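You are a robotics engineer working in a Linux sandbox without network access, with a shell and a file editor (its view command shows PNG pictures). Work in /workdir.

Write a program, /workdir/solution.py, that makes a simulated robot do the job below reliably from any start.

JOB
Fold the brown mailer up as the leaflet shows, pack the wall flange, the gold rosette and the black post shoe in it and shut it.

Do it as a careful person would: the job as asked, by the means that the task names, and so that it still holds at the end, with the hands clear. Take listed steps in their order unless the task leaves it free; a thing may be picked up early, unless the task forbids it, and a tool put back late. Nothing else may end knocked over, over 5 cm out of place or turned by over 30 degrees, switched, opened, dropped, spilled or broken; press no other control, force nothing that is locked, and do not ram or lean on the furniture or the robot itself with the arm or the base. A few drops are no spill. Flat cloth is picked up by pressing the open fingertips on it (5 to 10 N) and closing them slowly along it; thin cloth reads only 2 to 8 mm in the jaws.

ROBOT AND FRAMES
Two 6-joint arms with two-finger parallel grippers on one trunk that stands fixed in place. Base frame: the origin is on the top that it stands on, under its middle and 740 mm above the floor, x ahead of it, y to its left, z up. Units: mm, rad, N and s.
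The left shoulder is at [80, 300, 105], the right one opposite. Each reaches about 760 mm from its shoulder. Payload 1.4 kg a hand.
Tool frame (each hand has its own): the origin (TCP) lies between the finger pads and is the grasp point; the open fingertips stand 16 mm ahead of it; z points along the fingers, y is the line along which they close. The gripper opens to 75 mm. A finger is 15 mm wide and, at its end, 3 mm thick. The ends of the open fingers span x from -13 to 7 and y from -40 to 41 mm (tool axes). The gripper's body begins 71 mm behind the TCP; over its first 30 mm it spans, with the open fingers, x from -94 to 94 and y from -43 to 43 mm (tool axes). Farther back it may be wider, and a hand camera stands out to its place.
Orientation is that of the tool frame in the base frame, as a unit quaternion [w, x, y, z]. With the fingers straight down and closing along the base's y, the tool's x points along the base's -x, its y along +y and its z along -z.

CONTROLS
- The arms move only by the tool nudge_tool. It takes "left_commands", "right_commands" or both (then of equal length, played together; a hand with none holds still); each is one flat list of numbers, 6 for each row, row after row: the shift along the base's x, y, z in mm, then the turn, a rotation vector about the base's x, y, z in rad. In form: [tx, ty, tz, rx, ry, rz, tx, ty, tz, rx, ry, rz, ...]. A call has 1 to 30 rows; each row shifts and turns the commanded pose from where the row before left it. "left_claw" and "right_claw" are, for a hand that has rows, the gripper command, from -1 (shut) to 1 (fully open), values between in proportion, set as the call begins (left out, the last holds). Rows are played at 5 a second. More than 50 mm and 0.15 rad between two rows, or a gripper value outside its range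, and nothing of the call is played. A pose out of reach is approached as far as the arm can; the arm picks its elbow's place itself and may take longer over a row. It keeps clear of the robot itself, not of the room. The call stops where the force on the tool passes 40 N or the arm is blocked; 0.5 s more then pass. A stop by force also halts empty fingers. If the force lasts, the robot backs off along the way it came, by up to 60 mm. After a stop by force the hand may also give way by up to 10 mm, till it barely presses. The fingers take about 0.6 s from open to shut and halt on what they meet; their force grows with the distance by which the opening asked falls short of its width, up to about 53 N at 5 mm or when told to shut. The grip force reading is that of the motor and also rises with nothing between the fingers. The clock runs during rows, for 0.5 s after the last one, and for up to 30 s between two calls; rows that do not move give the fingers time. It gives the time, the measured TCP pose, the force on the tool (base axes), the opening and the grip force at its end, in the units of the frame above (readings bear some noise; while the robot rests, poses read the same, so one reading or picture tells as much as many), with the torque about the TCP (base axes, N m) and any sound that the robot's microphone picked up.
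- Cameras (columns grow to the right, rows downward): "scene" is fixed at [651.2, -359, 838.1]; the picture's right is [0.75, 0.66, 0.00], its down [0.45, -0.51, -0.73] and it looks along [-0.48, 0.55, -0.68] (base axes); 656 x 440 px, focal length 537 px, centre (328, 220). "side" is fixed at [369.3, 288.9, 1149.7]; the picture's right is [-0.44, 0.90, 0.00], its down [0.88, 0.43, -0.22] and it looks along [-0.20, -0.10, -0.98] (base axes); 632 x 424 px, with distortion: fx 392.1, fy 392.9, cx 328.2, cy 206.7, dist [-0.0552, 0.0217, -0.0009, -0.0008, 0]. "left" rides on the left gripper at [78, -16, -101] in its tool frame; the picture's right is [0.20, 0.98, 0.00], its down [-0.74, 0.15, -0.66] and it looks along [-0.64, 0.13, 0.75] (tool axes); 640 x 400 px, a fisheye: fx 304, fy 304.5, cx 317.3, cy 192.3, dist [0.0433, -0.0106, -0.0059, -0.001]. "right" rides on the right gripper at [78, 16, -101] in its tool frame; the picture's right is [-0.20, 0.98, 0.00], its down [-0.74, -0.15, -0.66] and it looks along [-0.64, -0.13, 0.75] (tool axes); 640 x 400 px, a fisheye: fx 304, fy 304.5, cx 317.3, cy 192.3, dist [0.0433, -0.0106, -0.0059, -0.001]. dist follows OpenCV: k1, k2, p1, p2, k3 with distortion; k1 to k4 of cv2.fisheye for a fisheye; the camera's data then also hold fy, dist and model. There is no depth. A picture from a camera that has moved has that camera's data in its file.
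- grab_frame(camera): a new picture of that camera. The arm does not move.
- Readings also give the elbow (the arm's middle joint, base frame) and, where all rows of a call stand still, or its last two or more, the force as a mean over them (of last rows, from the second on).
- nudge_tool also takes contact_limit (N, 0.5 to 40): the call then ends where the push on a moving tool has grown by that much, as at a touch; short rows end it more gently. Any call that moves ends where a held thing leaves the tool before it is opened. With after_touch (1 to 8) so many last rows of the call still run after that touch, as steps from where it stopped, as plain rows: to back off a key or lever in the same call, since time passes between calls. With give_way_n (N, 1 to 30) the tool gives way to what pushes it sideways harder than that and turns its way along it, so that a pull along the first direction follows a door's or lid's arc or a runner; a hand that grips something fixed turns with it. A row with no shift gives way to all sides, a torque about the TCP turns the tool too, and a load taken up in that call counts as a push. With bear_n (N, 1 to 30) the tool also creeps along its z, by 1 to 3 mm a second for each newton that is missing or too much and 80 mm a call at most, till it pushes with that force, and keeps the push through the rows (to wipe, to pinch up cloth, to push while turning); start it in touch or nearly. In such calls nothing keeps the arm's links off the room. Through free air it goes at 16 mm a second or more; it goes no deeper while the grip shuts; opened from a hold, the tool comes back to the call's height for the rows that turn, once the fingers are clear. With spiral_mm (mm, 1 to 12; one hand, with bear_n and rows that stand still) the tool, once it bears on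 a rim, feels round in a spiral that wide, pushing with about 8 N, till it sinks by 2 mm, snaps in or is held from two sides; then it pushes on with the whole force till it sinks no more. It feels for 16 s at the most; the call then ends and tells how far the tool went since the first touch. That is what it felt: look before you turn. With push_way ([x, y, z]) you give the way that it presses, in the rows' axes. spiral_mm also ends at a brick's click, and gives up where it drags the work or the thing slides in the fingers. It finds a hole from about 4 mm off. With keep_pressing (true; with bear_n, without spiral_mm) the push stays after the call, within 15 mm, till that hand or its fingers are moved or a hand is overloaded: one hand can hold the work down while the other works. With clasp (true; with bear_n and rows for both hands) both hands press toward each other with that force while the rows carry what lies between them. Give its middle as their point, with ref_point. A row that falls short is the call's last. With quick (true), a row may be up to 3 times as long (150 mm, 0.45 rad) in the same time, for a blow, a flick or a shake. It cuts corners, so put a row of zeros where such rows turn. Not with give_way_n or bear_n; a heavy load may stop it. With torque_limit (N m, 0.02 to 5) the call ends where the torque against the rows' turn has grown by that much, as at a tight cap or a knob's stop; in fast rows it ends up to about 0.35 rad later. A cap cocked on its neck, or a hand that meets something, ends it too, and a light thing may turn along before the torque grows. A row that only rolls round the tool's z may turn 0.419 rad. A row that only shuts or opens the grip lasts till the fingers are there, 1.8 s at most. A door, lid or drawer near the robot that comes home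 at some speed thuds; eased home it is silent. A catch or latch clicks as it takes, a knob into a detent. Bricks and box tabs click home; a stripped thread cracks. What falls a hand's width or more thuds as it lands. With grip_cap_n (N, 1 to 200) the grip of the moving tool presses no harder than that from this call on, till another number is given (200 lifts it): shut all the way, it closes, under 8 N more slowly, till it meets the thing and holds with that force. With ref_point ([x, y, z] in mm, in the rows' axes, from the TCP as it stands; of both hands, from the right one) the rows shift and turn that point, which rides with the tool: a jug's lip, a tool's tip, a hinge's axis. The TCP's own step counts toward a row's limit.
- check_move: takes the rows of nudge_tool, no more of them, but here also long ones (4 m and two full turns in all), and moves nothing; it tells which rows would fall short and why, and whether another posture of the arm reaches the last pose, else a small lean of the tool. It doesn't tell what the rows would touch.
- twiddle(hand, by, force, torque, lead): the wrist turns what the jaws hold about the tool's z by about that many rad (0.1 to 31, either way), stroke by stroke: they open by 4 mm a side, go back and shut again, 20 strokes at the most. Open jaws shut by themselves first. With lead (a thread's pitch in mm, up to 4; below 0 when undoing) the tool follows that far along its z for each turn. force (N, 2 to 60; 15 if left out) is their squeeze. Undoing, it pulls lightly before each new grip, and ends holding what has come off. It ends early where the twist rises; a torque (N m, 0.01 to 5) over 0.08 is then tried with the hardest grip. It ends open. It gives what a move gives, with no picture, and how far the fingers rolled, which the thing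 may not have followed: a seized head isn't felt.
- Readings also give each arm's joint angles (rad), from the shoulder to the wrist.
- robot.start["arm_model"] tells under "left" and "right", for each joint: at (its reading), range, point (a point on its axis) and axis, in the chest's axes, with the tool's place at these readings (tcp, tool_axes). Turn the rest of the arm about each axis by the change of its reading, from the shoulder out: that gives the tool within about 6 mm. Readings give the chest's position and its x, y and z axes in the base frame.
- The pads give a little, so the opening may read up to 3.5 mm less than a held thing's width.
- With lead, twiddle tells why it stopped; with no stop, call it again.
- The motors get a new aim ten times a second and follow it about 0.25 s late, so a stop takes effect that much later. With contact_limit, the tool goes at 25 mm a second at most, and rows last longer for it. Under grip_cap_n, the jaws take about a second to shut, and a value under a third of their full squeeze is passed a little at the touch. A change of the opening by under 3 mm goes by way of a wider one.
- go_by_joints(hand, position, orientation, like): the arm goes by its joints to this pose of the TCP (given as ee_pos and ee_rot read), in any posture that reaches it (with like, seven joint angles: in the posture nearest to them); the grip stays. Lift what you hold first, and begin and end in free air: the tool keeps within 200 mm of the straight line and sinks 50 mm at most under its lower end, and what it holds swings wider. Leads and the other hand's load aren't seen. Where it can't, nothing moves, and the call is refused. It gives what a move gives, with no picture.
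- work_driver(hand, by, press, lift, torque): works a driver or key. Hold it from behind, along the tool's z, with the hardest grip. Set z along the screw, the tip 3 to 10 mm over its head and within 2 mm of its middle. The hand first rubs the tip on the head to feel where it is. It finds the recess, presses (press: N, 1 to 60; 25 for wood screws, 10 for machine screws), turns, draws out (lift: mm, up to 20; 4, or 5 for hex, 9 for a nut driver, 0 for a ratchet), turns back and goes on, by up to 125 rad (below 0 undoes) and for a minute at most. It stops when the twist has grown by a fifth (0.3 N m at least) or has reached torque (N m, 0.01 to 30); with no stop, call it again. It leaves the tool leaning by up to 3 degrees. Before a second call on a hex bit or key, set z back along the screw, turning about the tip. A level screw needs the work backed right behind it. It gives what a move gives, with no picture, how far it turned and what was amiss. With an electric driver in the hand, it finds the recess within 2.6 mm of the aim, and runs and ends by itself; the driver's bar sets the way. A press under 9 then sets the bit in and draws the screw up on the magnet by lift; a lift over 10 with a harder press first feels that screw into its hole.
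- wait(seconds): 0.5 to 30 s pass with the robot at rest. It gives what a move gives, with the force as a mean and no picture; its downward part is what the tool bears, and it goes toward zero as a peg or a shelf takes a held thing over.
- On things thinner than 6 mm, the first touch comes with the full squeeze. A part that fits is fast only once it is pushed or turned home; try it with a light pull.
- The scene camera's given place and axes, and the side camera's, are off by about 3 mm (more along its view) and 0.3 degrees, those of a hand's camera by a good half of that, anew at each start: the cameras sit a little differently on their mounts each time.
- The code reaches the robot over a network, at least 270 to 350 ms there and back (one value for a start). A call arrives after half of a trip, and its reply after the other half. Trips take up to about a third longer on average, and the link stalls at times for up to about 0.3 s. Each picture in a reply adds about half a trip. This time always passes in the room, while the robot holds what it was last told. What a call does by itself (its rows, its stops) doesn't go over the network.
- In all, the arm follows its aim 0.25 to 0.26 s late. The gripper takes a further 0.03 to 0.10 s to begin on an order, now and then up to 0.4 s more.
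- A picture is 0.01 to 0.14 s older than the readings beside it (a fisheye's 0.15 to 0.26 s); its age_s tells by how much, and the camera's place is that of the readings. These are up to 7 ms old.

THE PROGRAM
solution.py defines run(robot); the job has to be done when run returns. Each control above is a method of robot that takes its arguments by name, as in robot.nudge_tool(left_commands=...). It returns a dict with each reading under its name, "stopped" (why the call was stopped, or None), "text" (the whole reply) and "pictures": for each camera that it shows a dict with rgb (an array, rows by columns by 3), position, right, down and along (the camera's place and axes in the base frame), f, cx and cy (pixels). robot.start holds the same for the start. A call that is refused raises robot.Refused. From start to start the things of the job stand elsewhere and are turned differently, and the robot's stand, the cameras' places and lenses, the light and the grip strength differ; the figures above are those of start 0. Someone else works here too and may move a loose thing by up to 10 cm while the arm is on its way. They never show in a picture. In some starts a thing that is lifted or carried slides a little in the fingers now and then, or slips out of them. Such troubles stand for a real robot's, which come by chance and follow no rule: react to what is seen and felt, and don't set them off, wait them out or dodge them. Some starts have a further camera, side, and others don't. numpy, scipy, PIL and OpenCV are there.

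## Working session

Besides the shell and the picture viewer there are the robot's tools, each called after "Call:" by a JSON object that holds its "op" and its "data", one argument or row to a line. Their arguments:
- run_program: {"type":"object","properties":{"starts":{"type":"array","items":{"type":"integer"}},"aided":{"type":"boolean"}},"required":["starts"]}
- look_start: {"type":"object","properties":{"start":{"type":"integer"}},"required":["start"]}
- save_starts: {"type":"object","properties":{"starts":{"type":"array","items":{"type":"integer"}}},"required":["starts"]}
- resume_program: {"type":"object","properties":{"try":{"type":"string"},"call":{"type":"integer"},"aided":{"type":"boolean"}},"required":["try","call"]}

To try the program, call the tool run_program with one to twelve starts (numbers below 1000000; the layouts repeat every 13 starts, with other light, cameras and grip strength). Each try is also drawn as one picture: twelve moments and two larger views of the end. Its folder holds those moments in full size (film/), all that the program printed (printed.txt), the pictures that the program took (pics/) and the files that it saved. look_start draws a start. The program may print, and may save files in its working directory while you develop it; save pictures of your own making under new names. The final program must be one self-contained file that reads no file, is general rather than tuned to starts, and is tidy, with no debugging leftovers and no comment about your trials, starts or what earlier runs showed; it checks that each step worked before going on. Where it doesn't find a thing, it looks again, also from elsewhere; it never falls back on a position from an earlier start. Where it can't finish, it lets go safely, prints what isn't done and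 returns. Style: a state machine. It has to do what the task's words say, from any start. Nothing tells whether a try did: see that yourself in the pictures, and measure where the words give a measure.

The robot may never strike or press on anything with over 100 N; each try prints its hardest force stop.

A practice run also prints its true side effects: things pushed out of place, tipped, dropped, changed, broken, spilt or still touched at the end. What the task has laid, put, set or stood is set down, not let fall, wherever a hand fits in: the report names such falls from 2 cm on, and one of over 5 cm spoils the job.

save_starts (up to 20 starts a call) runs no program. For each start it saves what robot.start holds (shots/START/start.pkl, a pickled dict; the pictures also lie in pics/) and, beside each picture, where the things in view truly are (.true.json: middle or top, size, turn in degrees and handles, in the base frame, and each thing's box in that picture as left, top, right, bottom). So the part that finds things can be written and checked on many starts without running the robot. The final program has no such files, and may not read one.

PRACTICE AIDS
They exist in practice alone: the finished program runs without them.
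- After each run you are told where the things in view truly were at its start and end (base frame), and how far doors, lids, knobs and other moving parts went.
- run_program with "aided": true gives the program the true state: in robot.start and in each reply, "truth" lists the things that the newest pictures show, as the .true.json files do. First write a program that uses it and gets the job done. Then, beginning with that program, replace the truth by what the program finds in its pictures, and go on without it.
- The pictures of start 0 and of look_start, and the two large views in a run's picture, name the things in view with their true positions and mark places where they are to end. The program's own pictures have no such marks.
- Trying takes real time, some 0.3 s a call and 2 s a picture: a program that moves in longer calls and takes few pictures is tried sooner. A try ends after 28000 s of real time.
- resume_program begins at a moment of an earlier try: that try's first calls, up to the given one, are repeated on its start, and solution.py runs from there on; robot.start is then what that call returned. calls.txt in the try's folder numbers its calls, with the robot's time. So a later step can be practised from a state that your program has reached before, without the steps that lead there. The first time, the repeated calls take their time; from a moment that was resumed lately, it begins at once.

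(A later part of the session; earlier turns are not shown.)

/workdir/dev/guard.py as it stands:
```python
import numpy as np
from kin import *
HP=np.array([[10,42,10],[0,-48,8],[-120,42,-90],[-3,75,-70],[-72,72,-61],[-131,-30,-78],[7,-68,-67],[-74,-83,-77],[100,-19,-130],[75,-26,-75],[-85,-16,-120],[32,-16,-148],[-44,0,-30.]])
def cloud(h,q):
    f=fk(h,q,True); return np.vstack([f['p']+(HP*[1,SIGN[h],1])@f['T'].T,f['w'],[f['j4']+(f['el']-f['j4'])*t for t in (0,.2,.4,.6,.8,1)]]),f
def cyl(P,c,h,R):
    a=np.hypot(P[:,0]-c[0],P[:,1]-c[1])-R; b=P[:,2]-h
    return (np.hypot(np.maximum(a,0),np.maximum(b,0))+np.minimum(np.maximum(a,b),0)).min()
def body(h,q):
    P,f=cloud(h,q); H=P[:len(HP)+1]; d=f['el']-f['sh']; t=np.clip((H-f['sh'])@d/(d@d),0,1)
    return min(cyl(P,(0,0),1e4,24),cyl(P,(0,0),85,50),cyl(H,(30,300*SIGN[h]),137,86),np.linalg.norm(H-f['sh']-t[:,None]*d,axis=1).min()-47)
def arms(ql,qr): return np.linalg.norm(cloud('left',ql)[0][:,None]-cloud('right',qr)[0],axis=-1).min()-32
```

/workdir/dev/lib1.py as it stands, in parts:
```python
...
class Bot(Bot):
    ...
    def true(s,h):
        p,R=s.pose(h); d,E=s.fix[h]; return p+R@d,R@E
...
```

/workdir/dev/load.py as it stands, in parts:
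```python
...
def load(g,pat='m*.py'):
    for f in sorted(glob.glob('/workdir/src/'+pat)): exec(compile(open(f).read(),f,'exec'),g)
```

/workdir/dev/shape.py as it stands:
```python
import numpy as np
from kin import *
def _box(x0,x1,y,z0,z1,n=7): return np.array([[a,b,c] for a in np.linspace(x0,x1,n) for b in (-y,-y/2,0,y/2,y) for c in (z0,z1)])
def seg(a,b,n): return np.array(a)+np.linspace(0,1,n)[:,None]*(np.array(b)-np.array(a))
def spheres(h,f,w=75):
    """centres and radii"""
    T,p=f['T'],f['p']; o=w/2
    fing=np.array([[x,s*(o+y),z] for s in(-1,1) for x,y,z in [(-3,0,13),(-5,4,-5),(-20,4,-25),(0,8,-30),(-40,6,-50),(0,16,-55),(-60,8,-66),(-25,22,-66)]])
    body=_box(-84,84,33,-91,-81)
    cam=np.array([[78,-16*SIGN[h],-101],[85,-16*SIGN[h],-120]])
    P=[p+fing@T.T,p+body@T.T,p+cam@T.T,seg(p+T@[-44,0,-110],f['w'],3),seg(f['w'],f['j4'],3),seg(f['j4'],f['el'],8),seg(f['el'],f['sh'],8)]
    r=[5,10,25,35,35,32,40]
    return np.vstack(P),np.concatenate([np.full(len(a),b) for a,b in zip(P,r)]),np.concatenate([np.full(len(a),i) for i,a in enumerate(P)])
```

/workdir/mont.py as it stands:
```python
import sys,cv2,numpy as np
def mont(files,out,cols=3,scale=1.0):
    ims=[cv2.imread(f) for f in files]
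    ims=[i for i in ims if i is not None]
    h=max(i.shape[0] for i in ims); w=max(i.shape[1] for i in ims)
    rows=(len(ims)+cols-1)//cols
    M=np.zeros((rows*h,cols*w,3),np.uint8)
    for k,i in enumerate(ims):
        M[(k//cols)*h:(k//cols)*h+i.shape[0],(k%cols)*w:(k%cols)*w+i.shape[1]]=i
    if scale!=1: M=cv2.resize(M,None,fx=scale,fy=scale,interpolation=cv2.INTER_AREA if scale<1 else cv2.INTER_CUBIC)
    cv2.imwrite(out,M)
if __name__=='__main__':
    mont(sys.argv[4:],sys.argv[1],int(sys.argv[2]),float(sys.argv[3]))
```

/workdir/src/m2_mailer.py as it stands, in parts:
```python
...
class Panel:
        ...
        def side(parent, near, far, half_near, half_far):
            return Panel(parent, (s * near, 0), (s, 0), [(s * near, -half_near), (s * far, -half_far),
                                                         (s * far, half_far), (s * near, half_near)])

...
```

```bash
cd /workdir; cat dev/lib1.py dev/lib2.py; python3 - <<'E'
import pickle,json,glob
s=pickle.load(open('shots/13/start.pkl','rb'))
print(s.keys())
for c,p in s['pictures'].items(): print(c,{k:(v if k!='rgb' else v.shape) for k,v in p.items()})
t=json.load(open(glob.glob('shots/13/pics/*side.true.json')[0]))
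for x in t['things']: print(x)
E
```

```text
from lib0 import *
from cam import *
from scipy.ndimage import map_coordinates
KQ=np.array([80,80,80,10,10,10.])
half=[(0,-117),(7,-120),(10,-127),(95,-127),(95,-125.5),(123,-123.5),(147,-108.5),(147,-63),(143,-59.5),(98,-57),(169,-57.5),(169,-53),(176,-53),(245,-48),(245,-41),(248.5,-41),(248.5,-19),(245,-19),(245,19),(248.5,19),(248.5,41),(245,41),(245,48),(176,53),(169,53),(169,57.5),(98,57),(143,59.5),(147,63),(147,108.5),(123,123.5),(95,125.5),(87,130.5),(97,132),(108,136.5),(120,144),(127,150),(140,165),(149,177.5),(149,208),(87,229.5),(87,237),(82.5,237),(82.5,281),(77,295),(62.5,301),(0,301)]
poly=np.array(half+[(-x,y) for x,y in half[::-1]],float)
pts=[];nr=[]
for a,b in zip(poly,np.roll(poly,-1,0)):
    L=np.linalg.norm(b-a)
    if L<8: continue
    d=(b-a)/L
    for t in np.arange(3,L-2,4):
        q=a+d*t
        if 50<abs(q[1])<60 and 95<abs(q[0])<150: continue
        pts.append([*q,3]); nr.append([d[1],-d[0],0])
pts=np.array(pts); nr=np.array(nr)
def fitflat(p,O,B):
    g=cv2.GaussianBlur(p['rgb'].astype(np.float32),(0,0),0.8); g=np.log(g[...,0]+g[...,1]+10)
    dark=cv2.dilate(((p['rgb'][...,0].astype(int)-p['rgb'][...,2]<18)).astype(np.uint8),np.ones((5,5)))
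    R=camR(p)@B; c=B.T@(p['position']-O)
    for rng in (25,25,16,10,6,4,3,2,2):
        f=lambda x,X: lens(p,(X-c-x[:3])@(R@Ro.from_rotvec(x[3:]/200).as_matrix().T).T)
        z=np.zeros(6); uv=f(z,pts); t=f(z,pts+np.cross([0,0,1],nr))-uv; n=np.stack([t[:,1],-t[:,0]],1); n/=np.linalg.norm(n,axis=1)[:,None]+1e-9
        n*=np.sign(((f(z,pts+nr)-uv)*n).sum(1))[:,None]
        s=np.arange(-rng,rng+.1,.25); S=uv[:,None]+s[None,:,None]*n[:,None]
        G=lambda S:map_coordinates(g,[S[...,1],S[...,0]],order=1,mode='nearest')
        e=G(S-n[:,None])-G(S+n[:,None]); D=map_coordinates(dark,[S[...,1],S[...,0]],order=0,mode='constant',cval=1); e[D>0]=0
        k=e.argmax(1); r=s[k]; ok=(e.max(1)>0.12)&(k>0)&(k<len(s)-1)
        J=np.stack([((f(np.eye(6)[i]*.1,pts)-uv)*n).sum(1)*10 for i in range(6)],1)[ok]; r=r[ok]; x=np.zeros(6)
        for it in range(15):
            w=1/(1+((r-J@x)/max(.6,rng/5))**2)**2 if it else np.ones(len(r))
            x=np.linalg.solve(J.T@(J*w[:,None])+np.eye(6)*(.02*rng**2 if rng>8 else .01),J.T@(w*r))
        c=c+x[:3]; R=R@Ro.from_rotvec(x[3:]/200).as_matrix().T
    return c,R,ok.sum(),np.median(abs(r))
def loaded(h,pose,F,tip=(0,0,0),M=(0,0,0)):
    q,m=ik(h,*pose); J=jac(h,q,tip)
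    return fk(h,q+(J[:3].T@np.asarray(F,float)/1000+J[3:].T@np.asarray(M,float))/KQ)
class Bot(Bot):
    def __init__(s,robot):
        super().__init__(robot); s.fix={h:(np.zeros(3),np.eye(3)) for h in SIGN}
    def calib(s,h):
        """tool-frame correction: true = read * fix"""
        s.last=s.r.wait(seconds=0.5); p=s.shot(h,'cal'); c,R,n,res=fitflat(p,s.O,s.B)
        D=(s.B@R.T)@camR(p); pr,Rr=s.pose(h)
        pt=s.W(c)+D@(pr-p['position']); Rt=D@Rr
        s.fix[h]=(Rr.T@(pt-pr),Rr.T@Rt)
        log('   CAL',h,n,round(res,2),pt-pr,np.degrees(rv(D)))
    def true(s,h):
        p,R=s.pose(h); d,E=s.fix[h]; return p+R@d,R@E
    def aim(s,h,pose,F=None,tip=(0,0,0)):
        d,E=s.fix[h]; R=pose[1]@E.T; g=(pose[0]-R@d,R)
        return g if F is None else loaded(h,g,F,tip)
    def tipat(s,h,tip):
        p,R=s.true(h); return s.B.T@(p+R@np.array(tip,float)-s.O)
from lib1 import *
import lib0, glob, os
from scipy.optimize import least_squares
L,R='left','right'
class Stop(Exception): pass
def grav(h,q):
    f=fk(h,q,True); s=SIGN[h]; g=np.zeros(6)
    M=[(1.2,(f['sh']+f['el'])/2,1),(1.0,(f['el']+f['j4'])/2,2),(.45,(f['j4']+f['w'])/2,3),(.4,f['w'],4),(.7,f['p']-f['T']@[0,0,90],5)]
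    ax=[None,(f['sh'],f['R2'][:,1]),(f['el'],f['R2'][:,1]),(f['j4'],f['R2'][:,1]),(f['w'],s*f['R4'][:,2])]
    for j in range(1,5):
        for m,c,k in M:
            if k>=j: g[j]+=9.81e-3*m*np.cross(ax[j][1],c-ax[j][0])[2]
    return g
SAG=np.radians([0,.065,.065,.45,.45,0])
def tfk(h,q,x):
    p,T=fk(h,q+x[:6]-SAG*grav(h,q)); return p+x[6:9],T
def tik(h,pose,x):
    q,m=ik(h,pose[0]-x[6:9],pose[1])
    if q is None: raise RuntimeError(('unreach',h,pose[0]))
    return q-x[:6]+SAG*grav(h,q)
def fitarm(h,d):
    sig=np.r_[np.radians([.5,.5,.5,3,3,3]),8,8,3]
    def res(x):
        r=[]
        for q,pt,Rt in d:
            p,T=tfk(h,q,x*sig); r+=[*(p-pt),*(rv(T@Rt.T)*150)]
        return np.r_[r,x]
    return least_squares(res,np.zeros(9),loss='soft_l1').x*sig
def loadcal(start):
    D=pickle.load(open(sorted(glob.glob(f'/workdir/runs/*_start{start}/cal.pkl'))[-1],'rb'))
    return {h:fitarm(h,[(ik(h,u[2],u[3])[0],u[4],u[5]) for u in D if u[0]==h and u[6]>120 and u[7]<.5]) for h in SIGN}
class Bot(Bot):
    def __init__(s,robot):
        super().__init__(robot); s.start=int(os.getcwd().split('start')[-1].split('_')[0]); s.cal=loadcal(s.start)
        s.goal={h:s.true(h) for h in SIGN}; s.load={h:np.zeros(6) for h in SIGN}; s.trim={h:np.zeros(6) for h in SIGN}; s.off={h:np.zeros(6) for h in SIGN}
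    def q(s,h): return ik(h,*s.pose(h))[0]
    def true(s,h): return tfk(h,s.q(h),s.cal[h])
    def w(s,h): return s.last[h+'_gripper_width']
    def order(s,h,pose,F=None,tip=(0,0,16)):
        q=tik(h,pose,s.cal[h])+s.trim[h]
        if F is not None: q=q+jac(h,q,tip)[:3].T@np.asarray(F,float)/1000/KQ
        return q
    def run(s,paths,claw=None,**k):
        """paths: hand -> list of (true pose, F, tip); interpolated in joint space to fit the row limits"""
        n=max(len(p) for p in paths.values()); Q={}
        for h,p in paths.items():
            p=[u if len(u)==3 else (u,None,(0,0,16)) for u in p]; p=p+[p[-1]]*(n-len(p))
            Q[h]=np.array([ik(h,*s.cmd[h])[0]]+[s.order(h,*u) for u in p]); s.goal[h]=p[-1][0]
        out={h:[] for h in paths}; st=k.pop('step',45); tn=k.pop('turn',.14)
        for i in range(n):
            for m in range(1,200):
                S={h:[fk(h,Q[h][i]+(Q[h][i+1]-Q[h][i])*j/m) for j in range(m+1)] for h in Q}
                if all(np.linalg.norm(u[0]-v[0])<st and np.linalg.norm(rv(u[1]@v[1].T))<tn for P in S.values() for u,v in zip(P,P[1:])): break
            for h in Q: out[h]+=S[h][1:]
        for h in out:
            m=[ik(h,*u) for u in out[h]]; i=int(np.argmin([x[1] for x in m]))
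            if m[i][1]<-.01: raise Stop(('ik',h,i,len(m),out[h][i][0],np.degrees(m[i][0]) if m[i][0] is not None else None))
        r=s.play(out,claw,**k)
        if any('out of reach' in x for x in r): raise Stop('short')
        return r
    def to(s,h,pose,F=None,tip=(0,0,16),claw=None,lin=False,**k):
        P=line(s.goal[h],pose,25,.14) if lin else [pose]
        return s.run({h:[(u,F,tip) for u in P]},None if claw is None else {h:claw},**k)
    def up(s,h,d,**k): return s.to(h,(s.goal[h][0]+np.array(d,float),s.goal[h][1]),lin=True,**k)
    def grip(s,h,w,n=2,**k): return s.play({h:[s.cmd[h]]*n},{h:max(-1,w/37.5-1)},**k)
    def err(s,h,tip=(0,0,16)):
        p,T=s.true(h); g=s.goal[h]; e=s.B.T@(p+T@tip-g[0]-g[1]@tip); a=np.degrees(s.B.T@rv(T@g[1].T)); log('      err',h,e,a); return e
    def tipat(s,h,tip):
        p,T=s.true(h); return s.B.T@(p+T@np.array(tip,float)-s.O)
    def look(s,tag='',cams=('side',)):
        for c in cams: s.shot(c,tag)
        m=s.truth['brown mailer']; seen={x['name'].replace('brown mailer ','') for u in s.shots[-len(cams):] for x in u['truth']}
        s.ang={SHORT[n]:x['now'] for n,x in s.truth.items() if 'now' in x}
        log('   STATE',len(s.shots)-1,tag,m['centre'],m['yaw'],m['tilt'],'' if 'brown mailer' in seen else 'OLD',' '.join(f"{SHORT[n]}={x['now']:.0f}{'' if n in seen else '?'}" for n,x in s.truth.items() if 'now' in x and abs(x['now'])>1))
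        s.frame()
def margin(h,poses):
    return min(ik(h,*u)[1] for u in poses)
def RX(a): return rx(np.radians(a))
def RY(a): return ry(np.radians(a))
def RZ(a): return rz(np.radians(a))

def guarded(f):
    def run(robot):
        b=Bot(robot)
        try: f(b)
        except (Stop,RuntimeError) as e:
            import traceback; log('STOP',e,[x.lineno for x in traceback.extract_tb(e.__traceback__) if 'solution' in x.filename]); b.look('stop',('scene','side'))
    return run
TIP=np.array([-3,0,16.])
from shape import spheres
def clear(h,pose,w=75):
    q,m=ik(h,*pose)
    if q is None: return -1,0,0,0
    P,r,k=spheres(h,fk(h,q,True),w); a=k<5
    pole=(np.hypot(P[:,0],P[:,1])-r-np.where(P[:,2]<90,50,20)).min()
    base=(np.hypot(np.hypot(P[a,0]-60,P[a,1]-300*SIGN[h]),np.maximum(0,P[a,2]-125))-r[a]).min()
    return m,pole,base,(P[k>0,2]-r[k>0]).min()
def worst(h,poses):
    c=np.array([clear(h,u[0] if len(u)==3 else u) for u in poses]).min(0); c[0]=np.degrees(c[0]); return c
import guard
A=np.array
def score(b,h,P):
    o=R if h==L else L; qo=b.q(o); m=[]
    for u in P:
        q,g=ik(h,*(u[0] if len(u)==3 else u))
        if q is None: return A([-99,0,0.])
        m.append([np.degrees(g),guard.body(h,q),guard.arms(*((q,qo) if h==L else (qo,q)))])
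    return np.min(m,0)
def best(b,h,opts):
    m=[score(b,h,o) for o in opts]; i=int(np.argmax([min(u[0]*3,u[1],u[2]) for u in m])); log('   opts',h,len(opts),i,m[i].round()); return opts[i]
dict_keys(['stopped', 'text', 'time_s', 'left_ee_pos', 'left_ee_rot', 'left_ft_force', 'left_ft_torque', 'left_gripper_width', 'left_grip_force', 'left_joint angles', 'left_elbow', 'right_ee_pos', 'right_ee_rot', 'right_ft_force', 'right_ft_torque', 'right_gripper_width', 'right_grip_force', 'right_joint angles', 'right_elbow', 'chest position', 'chest axes', 'pictures', 'arm_model'])
scene {'position': array([ 656.1, -381.4,  815.3]), 'right': array([0.7574, 0.6529, 0.    ]), 'down': array([ 0.4328, -0.502 , -0.7488]), 'along': array([-0.4889,  0.5672, -0.6628]), 'f': 540.8, 'cx': 328.0, 'cy': 220.0, 'age_s': 0.078, 'rgb': (440, 656, 3)}
right {'position': array([ 325.2, -279.7,  222.2]), 'right': array([ 0.2067,  0.9784, -0.0015]), 'down': array([ 0.7567, -0.1589,  0.6342]), 'along': array([ 0.6202, -0.1322, -0.7731]), 'f': 304.0, 'cx': 317.3, 'cy': 192.3, 'fy': 304.5, 'dist': array([ 0.0433, -0.0106, -0.0059, -0.001 ]), 'model': 'fisheye', 'age_s': 0.208, 'rgb': (400, 640, 3)}
left {'position': array([320.1, 280.9, 216.6]), 'right': array([-0.2026,  0.9792,  0.0024]), 'down': array([0.7609, 0.1558, 0.6299]), 'along': array([ 0.6164,  0.1294, -0.7767]), 'f': 304.0, 'cx': 317.3, 'cy': 192.3, 'fy': 304.5, 'dist': array([ 0.0433, -0.0106, -0.0059, -0.001 ]), 'model': 'fisheye', 'age_s': 0.196, 'rgb': (400, 640, 3)}
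side {'position': array([ 486.3,  384.3, 1470.4]), 'right': array([-0.2504,  0.9681,  0.    ]), 'down': array([ 0.9253,  0.2393, -0.2943]), 'along': array([-0.2849, -0.0737, -0.9557]), 'f': 544.6, 'cx': 328.2, 'cy': 206.7, 'fy': 545.6, 'dist': array([-0.0552,  0.0217, -0.0009, -0.0008,  0.    ]), 'model': 'radial', 'age_s': 0.072, 'rgb': (424, 632, 3)}
{'name': 'brown mailer', 'centre': [130.0, 130.0, 2.0], 'size': [196.0, 113.0, 3.0], 'yaw': 99.0, 'tilt': 0, 'foot_top_z': [0.0, 3.0], 'box': [236, 199, 307, 243]}
{'name': 'wall flange', 'centre': [129.0, 461.0, 24.0], 'size': [54.0, 54.0, 17.0], 'yaw': 5.0, 'tilt': 0, 'foot_top_z': [15.0, 32.0], 'box': [380, 238, 399, 258]}
{'name': 'brown mailer inside', 'top': [126.0, 130.0, 3.0], 'size': [152.0, 86.0], 'yaw': 99.0}
{'name': 'gold rosette', 'centre': [122.0, 546.0, 24.0], 'size': [50.0, 50.0, 17.0], 'yaw': 5.0, 'tilt': 0, 'foot_top_z': [15.0, 32.0], 'box': [411, 244, 430, 263]}
{'name': 'black post shoe', 'centre': [115.0, 631.0, 23.0], 'size': [48.0, 48.0, 16.0], 'yaw': 5.0, 'tilt': 0, 'foot_top_z': [15.0, 31.0], 'box': [442, 249, 461, 268]}
{'name': 'brown mailer right front ear', 'centre': [200.0, 264.0, 2.0], 'handles': [[193.0, 282.0, 2.0]], 'moves': 'turns', 'axis': [0.99, 0.16, 0.0], 'pivot': [206.0, 239.0, 2.0], 'now': -0.0, 'shut_open': [90.0, 0.0]}
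{'name': 'brown mailer front wall', 'centre': [221.0, 145.0, 2.0], 'moves': 'turns', 'axis': [0.16, -0.99, 0.0], 'pivot': [186.0, 140.0, 2.0], 'now': 0.0, 'shut_open': [90.0, 0.0], 'box': [233, 238, 303, 269]}
{'name': 'brown mailer right outer wall', 'centre': [108.0, 262.0, 2.0], 'moves': 'turns', 'axis': [0.99, 0.16, 0.0], 'pivot': [114.0, 227.0, 2.0], 'now': -0.0, 'shut_open': [90.0, 0.0]}
{'name': 'brown mailer right wall top', 'centre': [102.0, 301.0, 2.0], 'moves': 'turns', 'axis': [0.99, 0.16, 0.0], 'pivot': [103.0, 297.0, 2.0], 'now': 0.0, 'shut_open': [90.0, 0.0]}
{'name': 'brown mailer right inner wall', 'centre': [96.0, 339.0, 2.0], 'handles': [[91.0, 365.0, 2.0]], 'moves': 'turns', 'axis': [0.99, 0.16, 0.0], 'pivot': [101.0, 304.0, 2.0], 'now': 0.0, 'shut_open': [90.0, 0.0], 'box': [334, 210, 363, 247]}
{'name': 'brown mailer left front ear', 'centre': [239.0, 27.0, 2.0], 'handles': [[239.0, 7.0, 2.0]], 'moves': 'turns', 'axis': [-0.99, -0.16, 0.0], 'pivot': [237.0, 52.0, 2.0], 'now': -0.0, 'shut_open': [90.0, 0.0], 'box': [216, 237, 237, 262]}
{'name': 'brown mailer left inner wall', 'centre': [165.0, -78.0, 2.0], 'handles': [[169.0, -105.0, 2.0]], 'moves': 'turns', 'axis': [-0.99, -0.16, 0.0], 'pivot': [159.0, -43.0, 2.0], 'now': 0.0, 'shut_open': [90.0, 0.0], 'box': [184, 196, 214, 235]}
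{'name': 'brown mailer left wall top', 'centre': [159.0, -40.0, 2.0], 'moves': 'turns', 'axis': [-0.99, -0.16, 0.0], 'pivot': [158.0, -37.0, 2.0], 'now': 0.0, 'shut_open': [90.0, 0.0], 'box': [209, 197, 216, 235]}
{'name': 'order board', 'centre': [122.0, 546.0, 8.0], 'size': [110.0, 260.0, 15.0], 'yaw': 5.0, 'tilt': 0, 'foot_top_z': [0.0, 15.0], 'box': [370, 227, 469, 282]}
{'name': 'brown mailer right back ear', 'centre': [21.0, 234.0, 2.0], 'handles': [[22.0, 254.0, 2.0]], 'moves': 'turns', 'axis': [0.99, 0.16, 0.0], 'pivot': [23.0, 209.0, 2.0], 'now': 0.0, 'shut_open': [90.0, 0.0], 'box': [310, 182, 329, 202]}
{'name': 'brown mailer left outer wall', 'centre': [152.0, -2.0, 2.0], 'moves': 'turns', 'axis': [-0.99, -0.16, 0.0], 'pivot': [146.0, 33.0, 2.0], 'now': -0.0, 'shut_open': [90.0, 0.0], 'box': [211, 196, 242, 238]}
```

```bash
cd /workdir; python3 - <<'E'
import pickle,json,glob,numpy as np
np.set_printoptions(precision=2,suppress=True,linewidth=200)
for n in list(range(26))+[34,47]:
    s=pickle.load(open(f'shots/{n}/start.pkl','rb'))
    P=s['pictures']
    o=f'{n:2d} '
    for c in('scene','side'):
        p=P[c]; o+=f"{c} {np.array(p['position']).round()} f{p['f']:.0f} {p['rgb'].shape[1]} {p.get('model','-')} | "
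    T={}
    for f in glob.glob(f'shots/{n}/pics/*.true.json'):
        for t in json.load(open(f))['things']: T[t['name']]=t
    m=T['brown mailer']; r=T.get('gold rosette')
    print(o,np.array(m['centre'][:2]).round(),round(m['yaw']),r and np.array(r['centre'][:2]).round(), np.array(s['left_ee_pos']).round())
E
python3 mont.py v/a.png 4 0.6 $(for n in 0 1 2 3 4 5 6 7 8 9 10 11 12 13 14 15; do echo shots/$n/pics/000_scene.png; done)
```

```text
 0 scene [ 651. -359.  838.] f537 656 - | side [ 369.  289. 1150.] f392 632 radial |  [130. 130.] 99 [122. 546.] [394. 296. 113.]
 1 scene [ 311. -456.  940.] f351 656 - | side [ 291.  139. 1181.] f273 632 radial |  [143.  98.] 81 [ 61. 569.] [399. 296. 103.]
 2 scene [ 924. 1534. 1039.] f604 656 - | side [ 520.   16. 1479.] f545 632 radial |  [150. 129.] 65 [169. 593.] [398. 296. 112.]
 3 scene [ 399. -414.  942.] f489 656 - | side [ 513.  209. 1115.] f458 632 radial |  [183. 190.] 95 [  9. 576.] [398. 296. 112.]
 4 scene [ 620. 1290.  850.] f604 656 - | side [ -53.  266. 1194.] f388 632 radial |  [144. 111.] 84 [ 93. 594.] [397. 296. 111.]
 5 scene [ 653. -396.  802.] f540 656 - | side [ 433.  169. 1128.] f495 632 radial |  [152. 105.] 64 [101. 552.] [399. 297. 107.]
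 6 scene [536. 919. 804.] f604 656 - | side [ 221.  171. 1211.] f288 632 radial |  [136. 138.] 83 [ 63. 609.] [397. 296. 112.]
 7 scene [-846.  933. 1062.] f604 656 - | side [-124.   -9. 1098.] f474 632 radial |  [ 115. -113.] -91 [ 199. -502.] [397. 297. 112.]
 8 scene [-1251. -1824.  1535.] f604 656 - | side [  10.   57. 1005.] f426 632 radial |  [136. 109.] -100 [ 266. -207.] [397. 296. 128.]
 9 scene [ 702. -460.  695.] f604 656 - | side [ 519.  115. 1082.] f545 632 radial |  [184. 225.] 94 [128. 570.] [395. 296. 110.]
10 scene [ 537. -346.  915.] f475 656 - | side [ 342.  287. 1130.] f319 632 radial |  [169.  93.] 106 [171. 502.] [397. 296. 113.]
11 scene [-299. -529.  741.] f602 656 - | side [ -30.  -64. 1043.] f489 632 radial |  [140.  79.] -74 [ 307. -273.] [399. 296. 115.]
12 scene [-243.  499.  760.] f527 656 - | side [-105.   21. 1095.] f492 632 radial |  [132. -75.] -97 [ 243. -500.] [398. 296. 112.]
13 scene [ 656. -381.  815.] f541 656 - | side [ 486.  384. 1470.] f545 632 radial |  [130. 130.] 99 [122. 546.] [394. 296. 113.]
14 scene [ 551. 1278.  887.] f604 656 - | side [ 367.  221. 1165.] f468 632 radial |  [143.  98.] 81 [ 61. 569.] [399. 296. 103.]
15 scene [730. 827. 722.] f560 656 - | side [ 421.  248. 1156.] f457 632 radial |  [150. 129.] 65 [169. 593.] [398. 296. 112.]
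16 scene [ 317. -424.  959.] f485 656 - | side [ 398.  155. 1155.] f372 632 radial |  [183. 190.] 95 [  9. 576.] [398. 296. 112.]
17 scene [ 565. -454.  826.] f552 656 - | side [ 282.  167. 1192.] f434 632 radial |  [144. 111.] 84 [ 93. 594.] [397. 296. 111.]
18 scene [562. 887. 723.] f604 656 - | side [ 345.   64. 1147.] f294 632 radial |  [152. 105.] 64 [101. 552.] [399. 297. 107.]
19 scene [ 244. -470.  951.] f352 656 - | side [ 464.  364. 1141.] f545 632 radial |  [136. 138.] 83 [ 63. 609.] [397. 296. 112.]
20 scene [ -610. -1062.  1432.] f604 656 - | side [-215.  218. 1391.] f545 632 radial |  [ 115. -113.] -91 [ 199. -502.] [397. 297. 112.]
21 scene [-185. -369.  838.] f514 656 - | side [ 275.  -21. 1013.] f419 632 radial |  [136. 109.] -100 [ 266. -207.] [398. 296. 128.]
22 scene [663. 811. 687.] f604 656 - | side [ 276.   75. 1146.] f259 632 radial |  [184. 225.] 94 [128. 570.] [394. 296. 110.]
23 scene [ 490. 1235.  881.] f604 656 - | side [ 395.  309. 1113.] f329 632 radial |  [169.  93.] 106 [171. 502.] [398. 296. 113.]
24 scene [-267. -861.  982.] f604 656 - | side [ -15.  176. 1023.] f474 632 radial |  [140.  79.] -74 [ 307. -273.] [399. 296. 115.]
25 scene [-155.  442.  867.] f465 656 - | side [-211. -177. 1077.] f545 632 radial |  [132. -75.] -97 [ 243. -500.] [398. 296. 112.]
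34 scene [ -310. -1099.  1206.] f604 656 - | side [ 159.  -77. 1015.] f347 632 radial |  [136. 109.] -100 [ 266. -207.] [398. 296. 128.]
47 scene [-538. -994. 1184.] f604 656 - | side [-120.   89.  967.] f468 632 radial |  [136. 109.] -100 [ 266. -207.] [397. 296. 128.]
```

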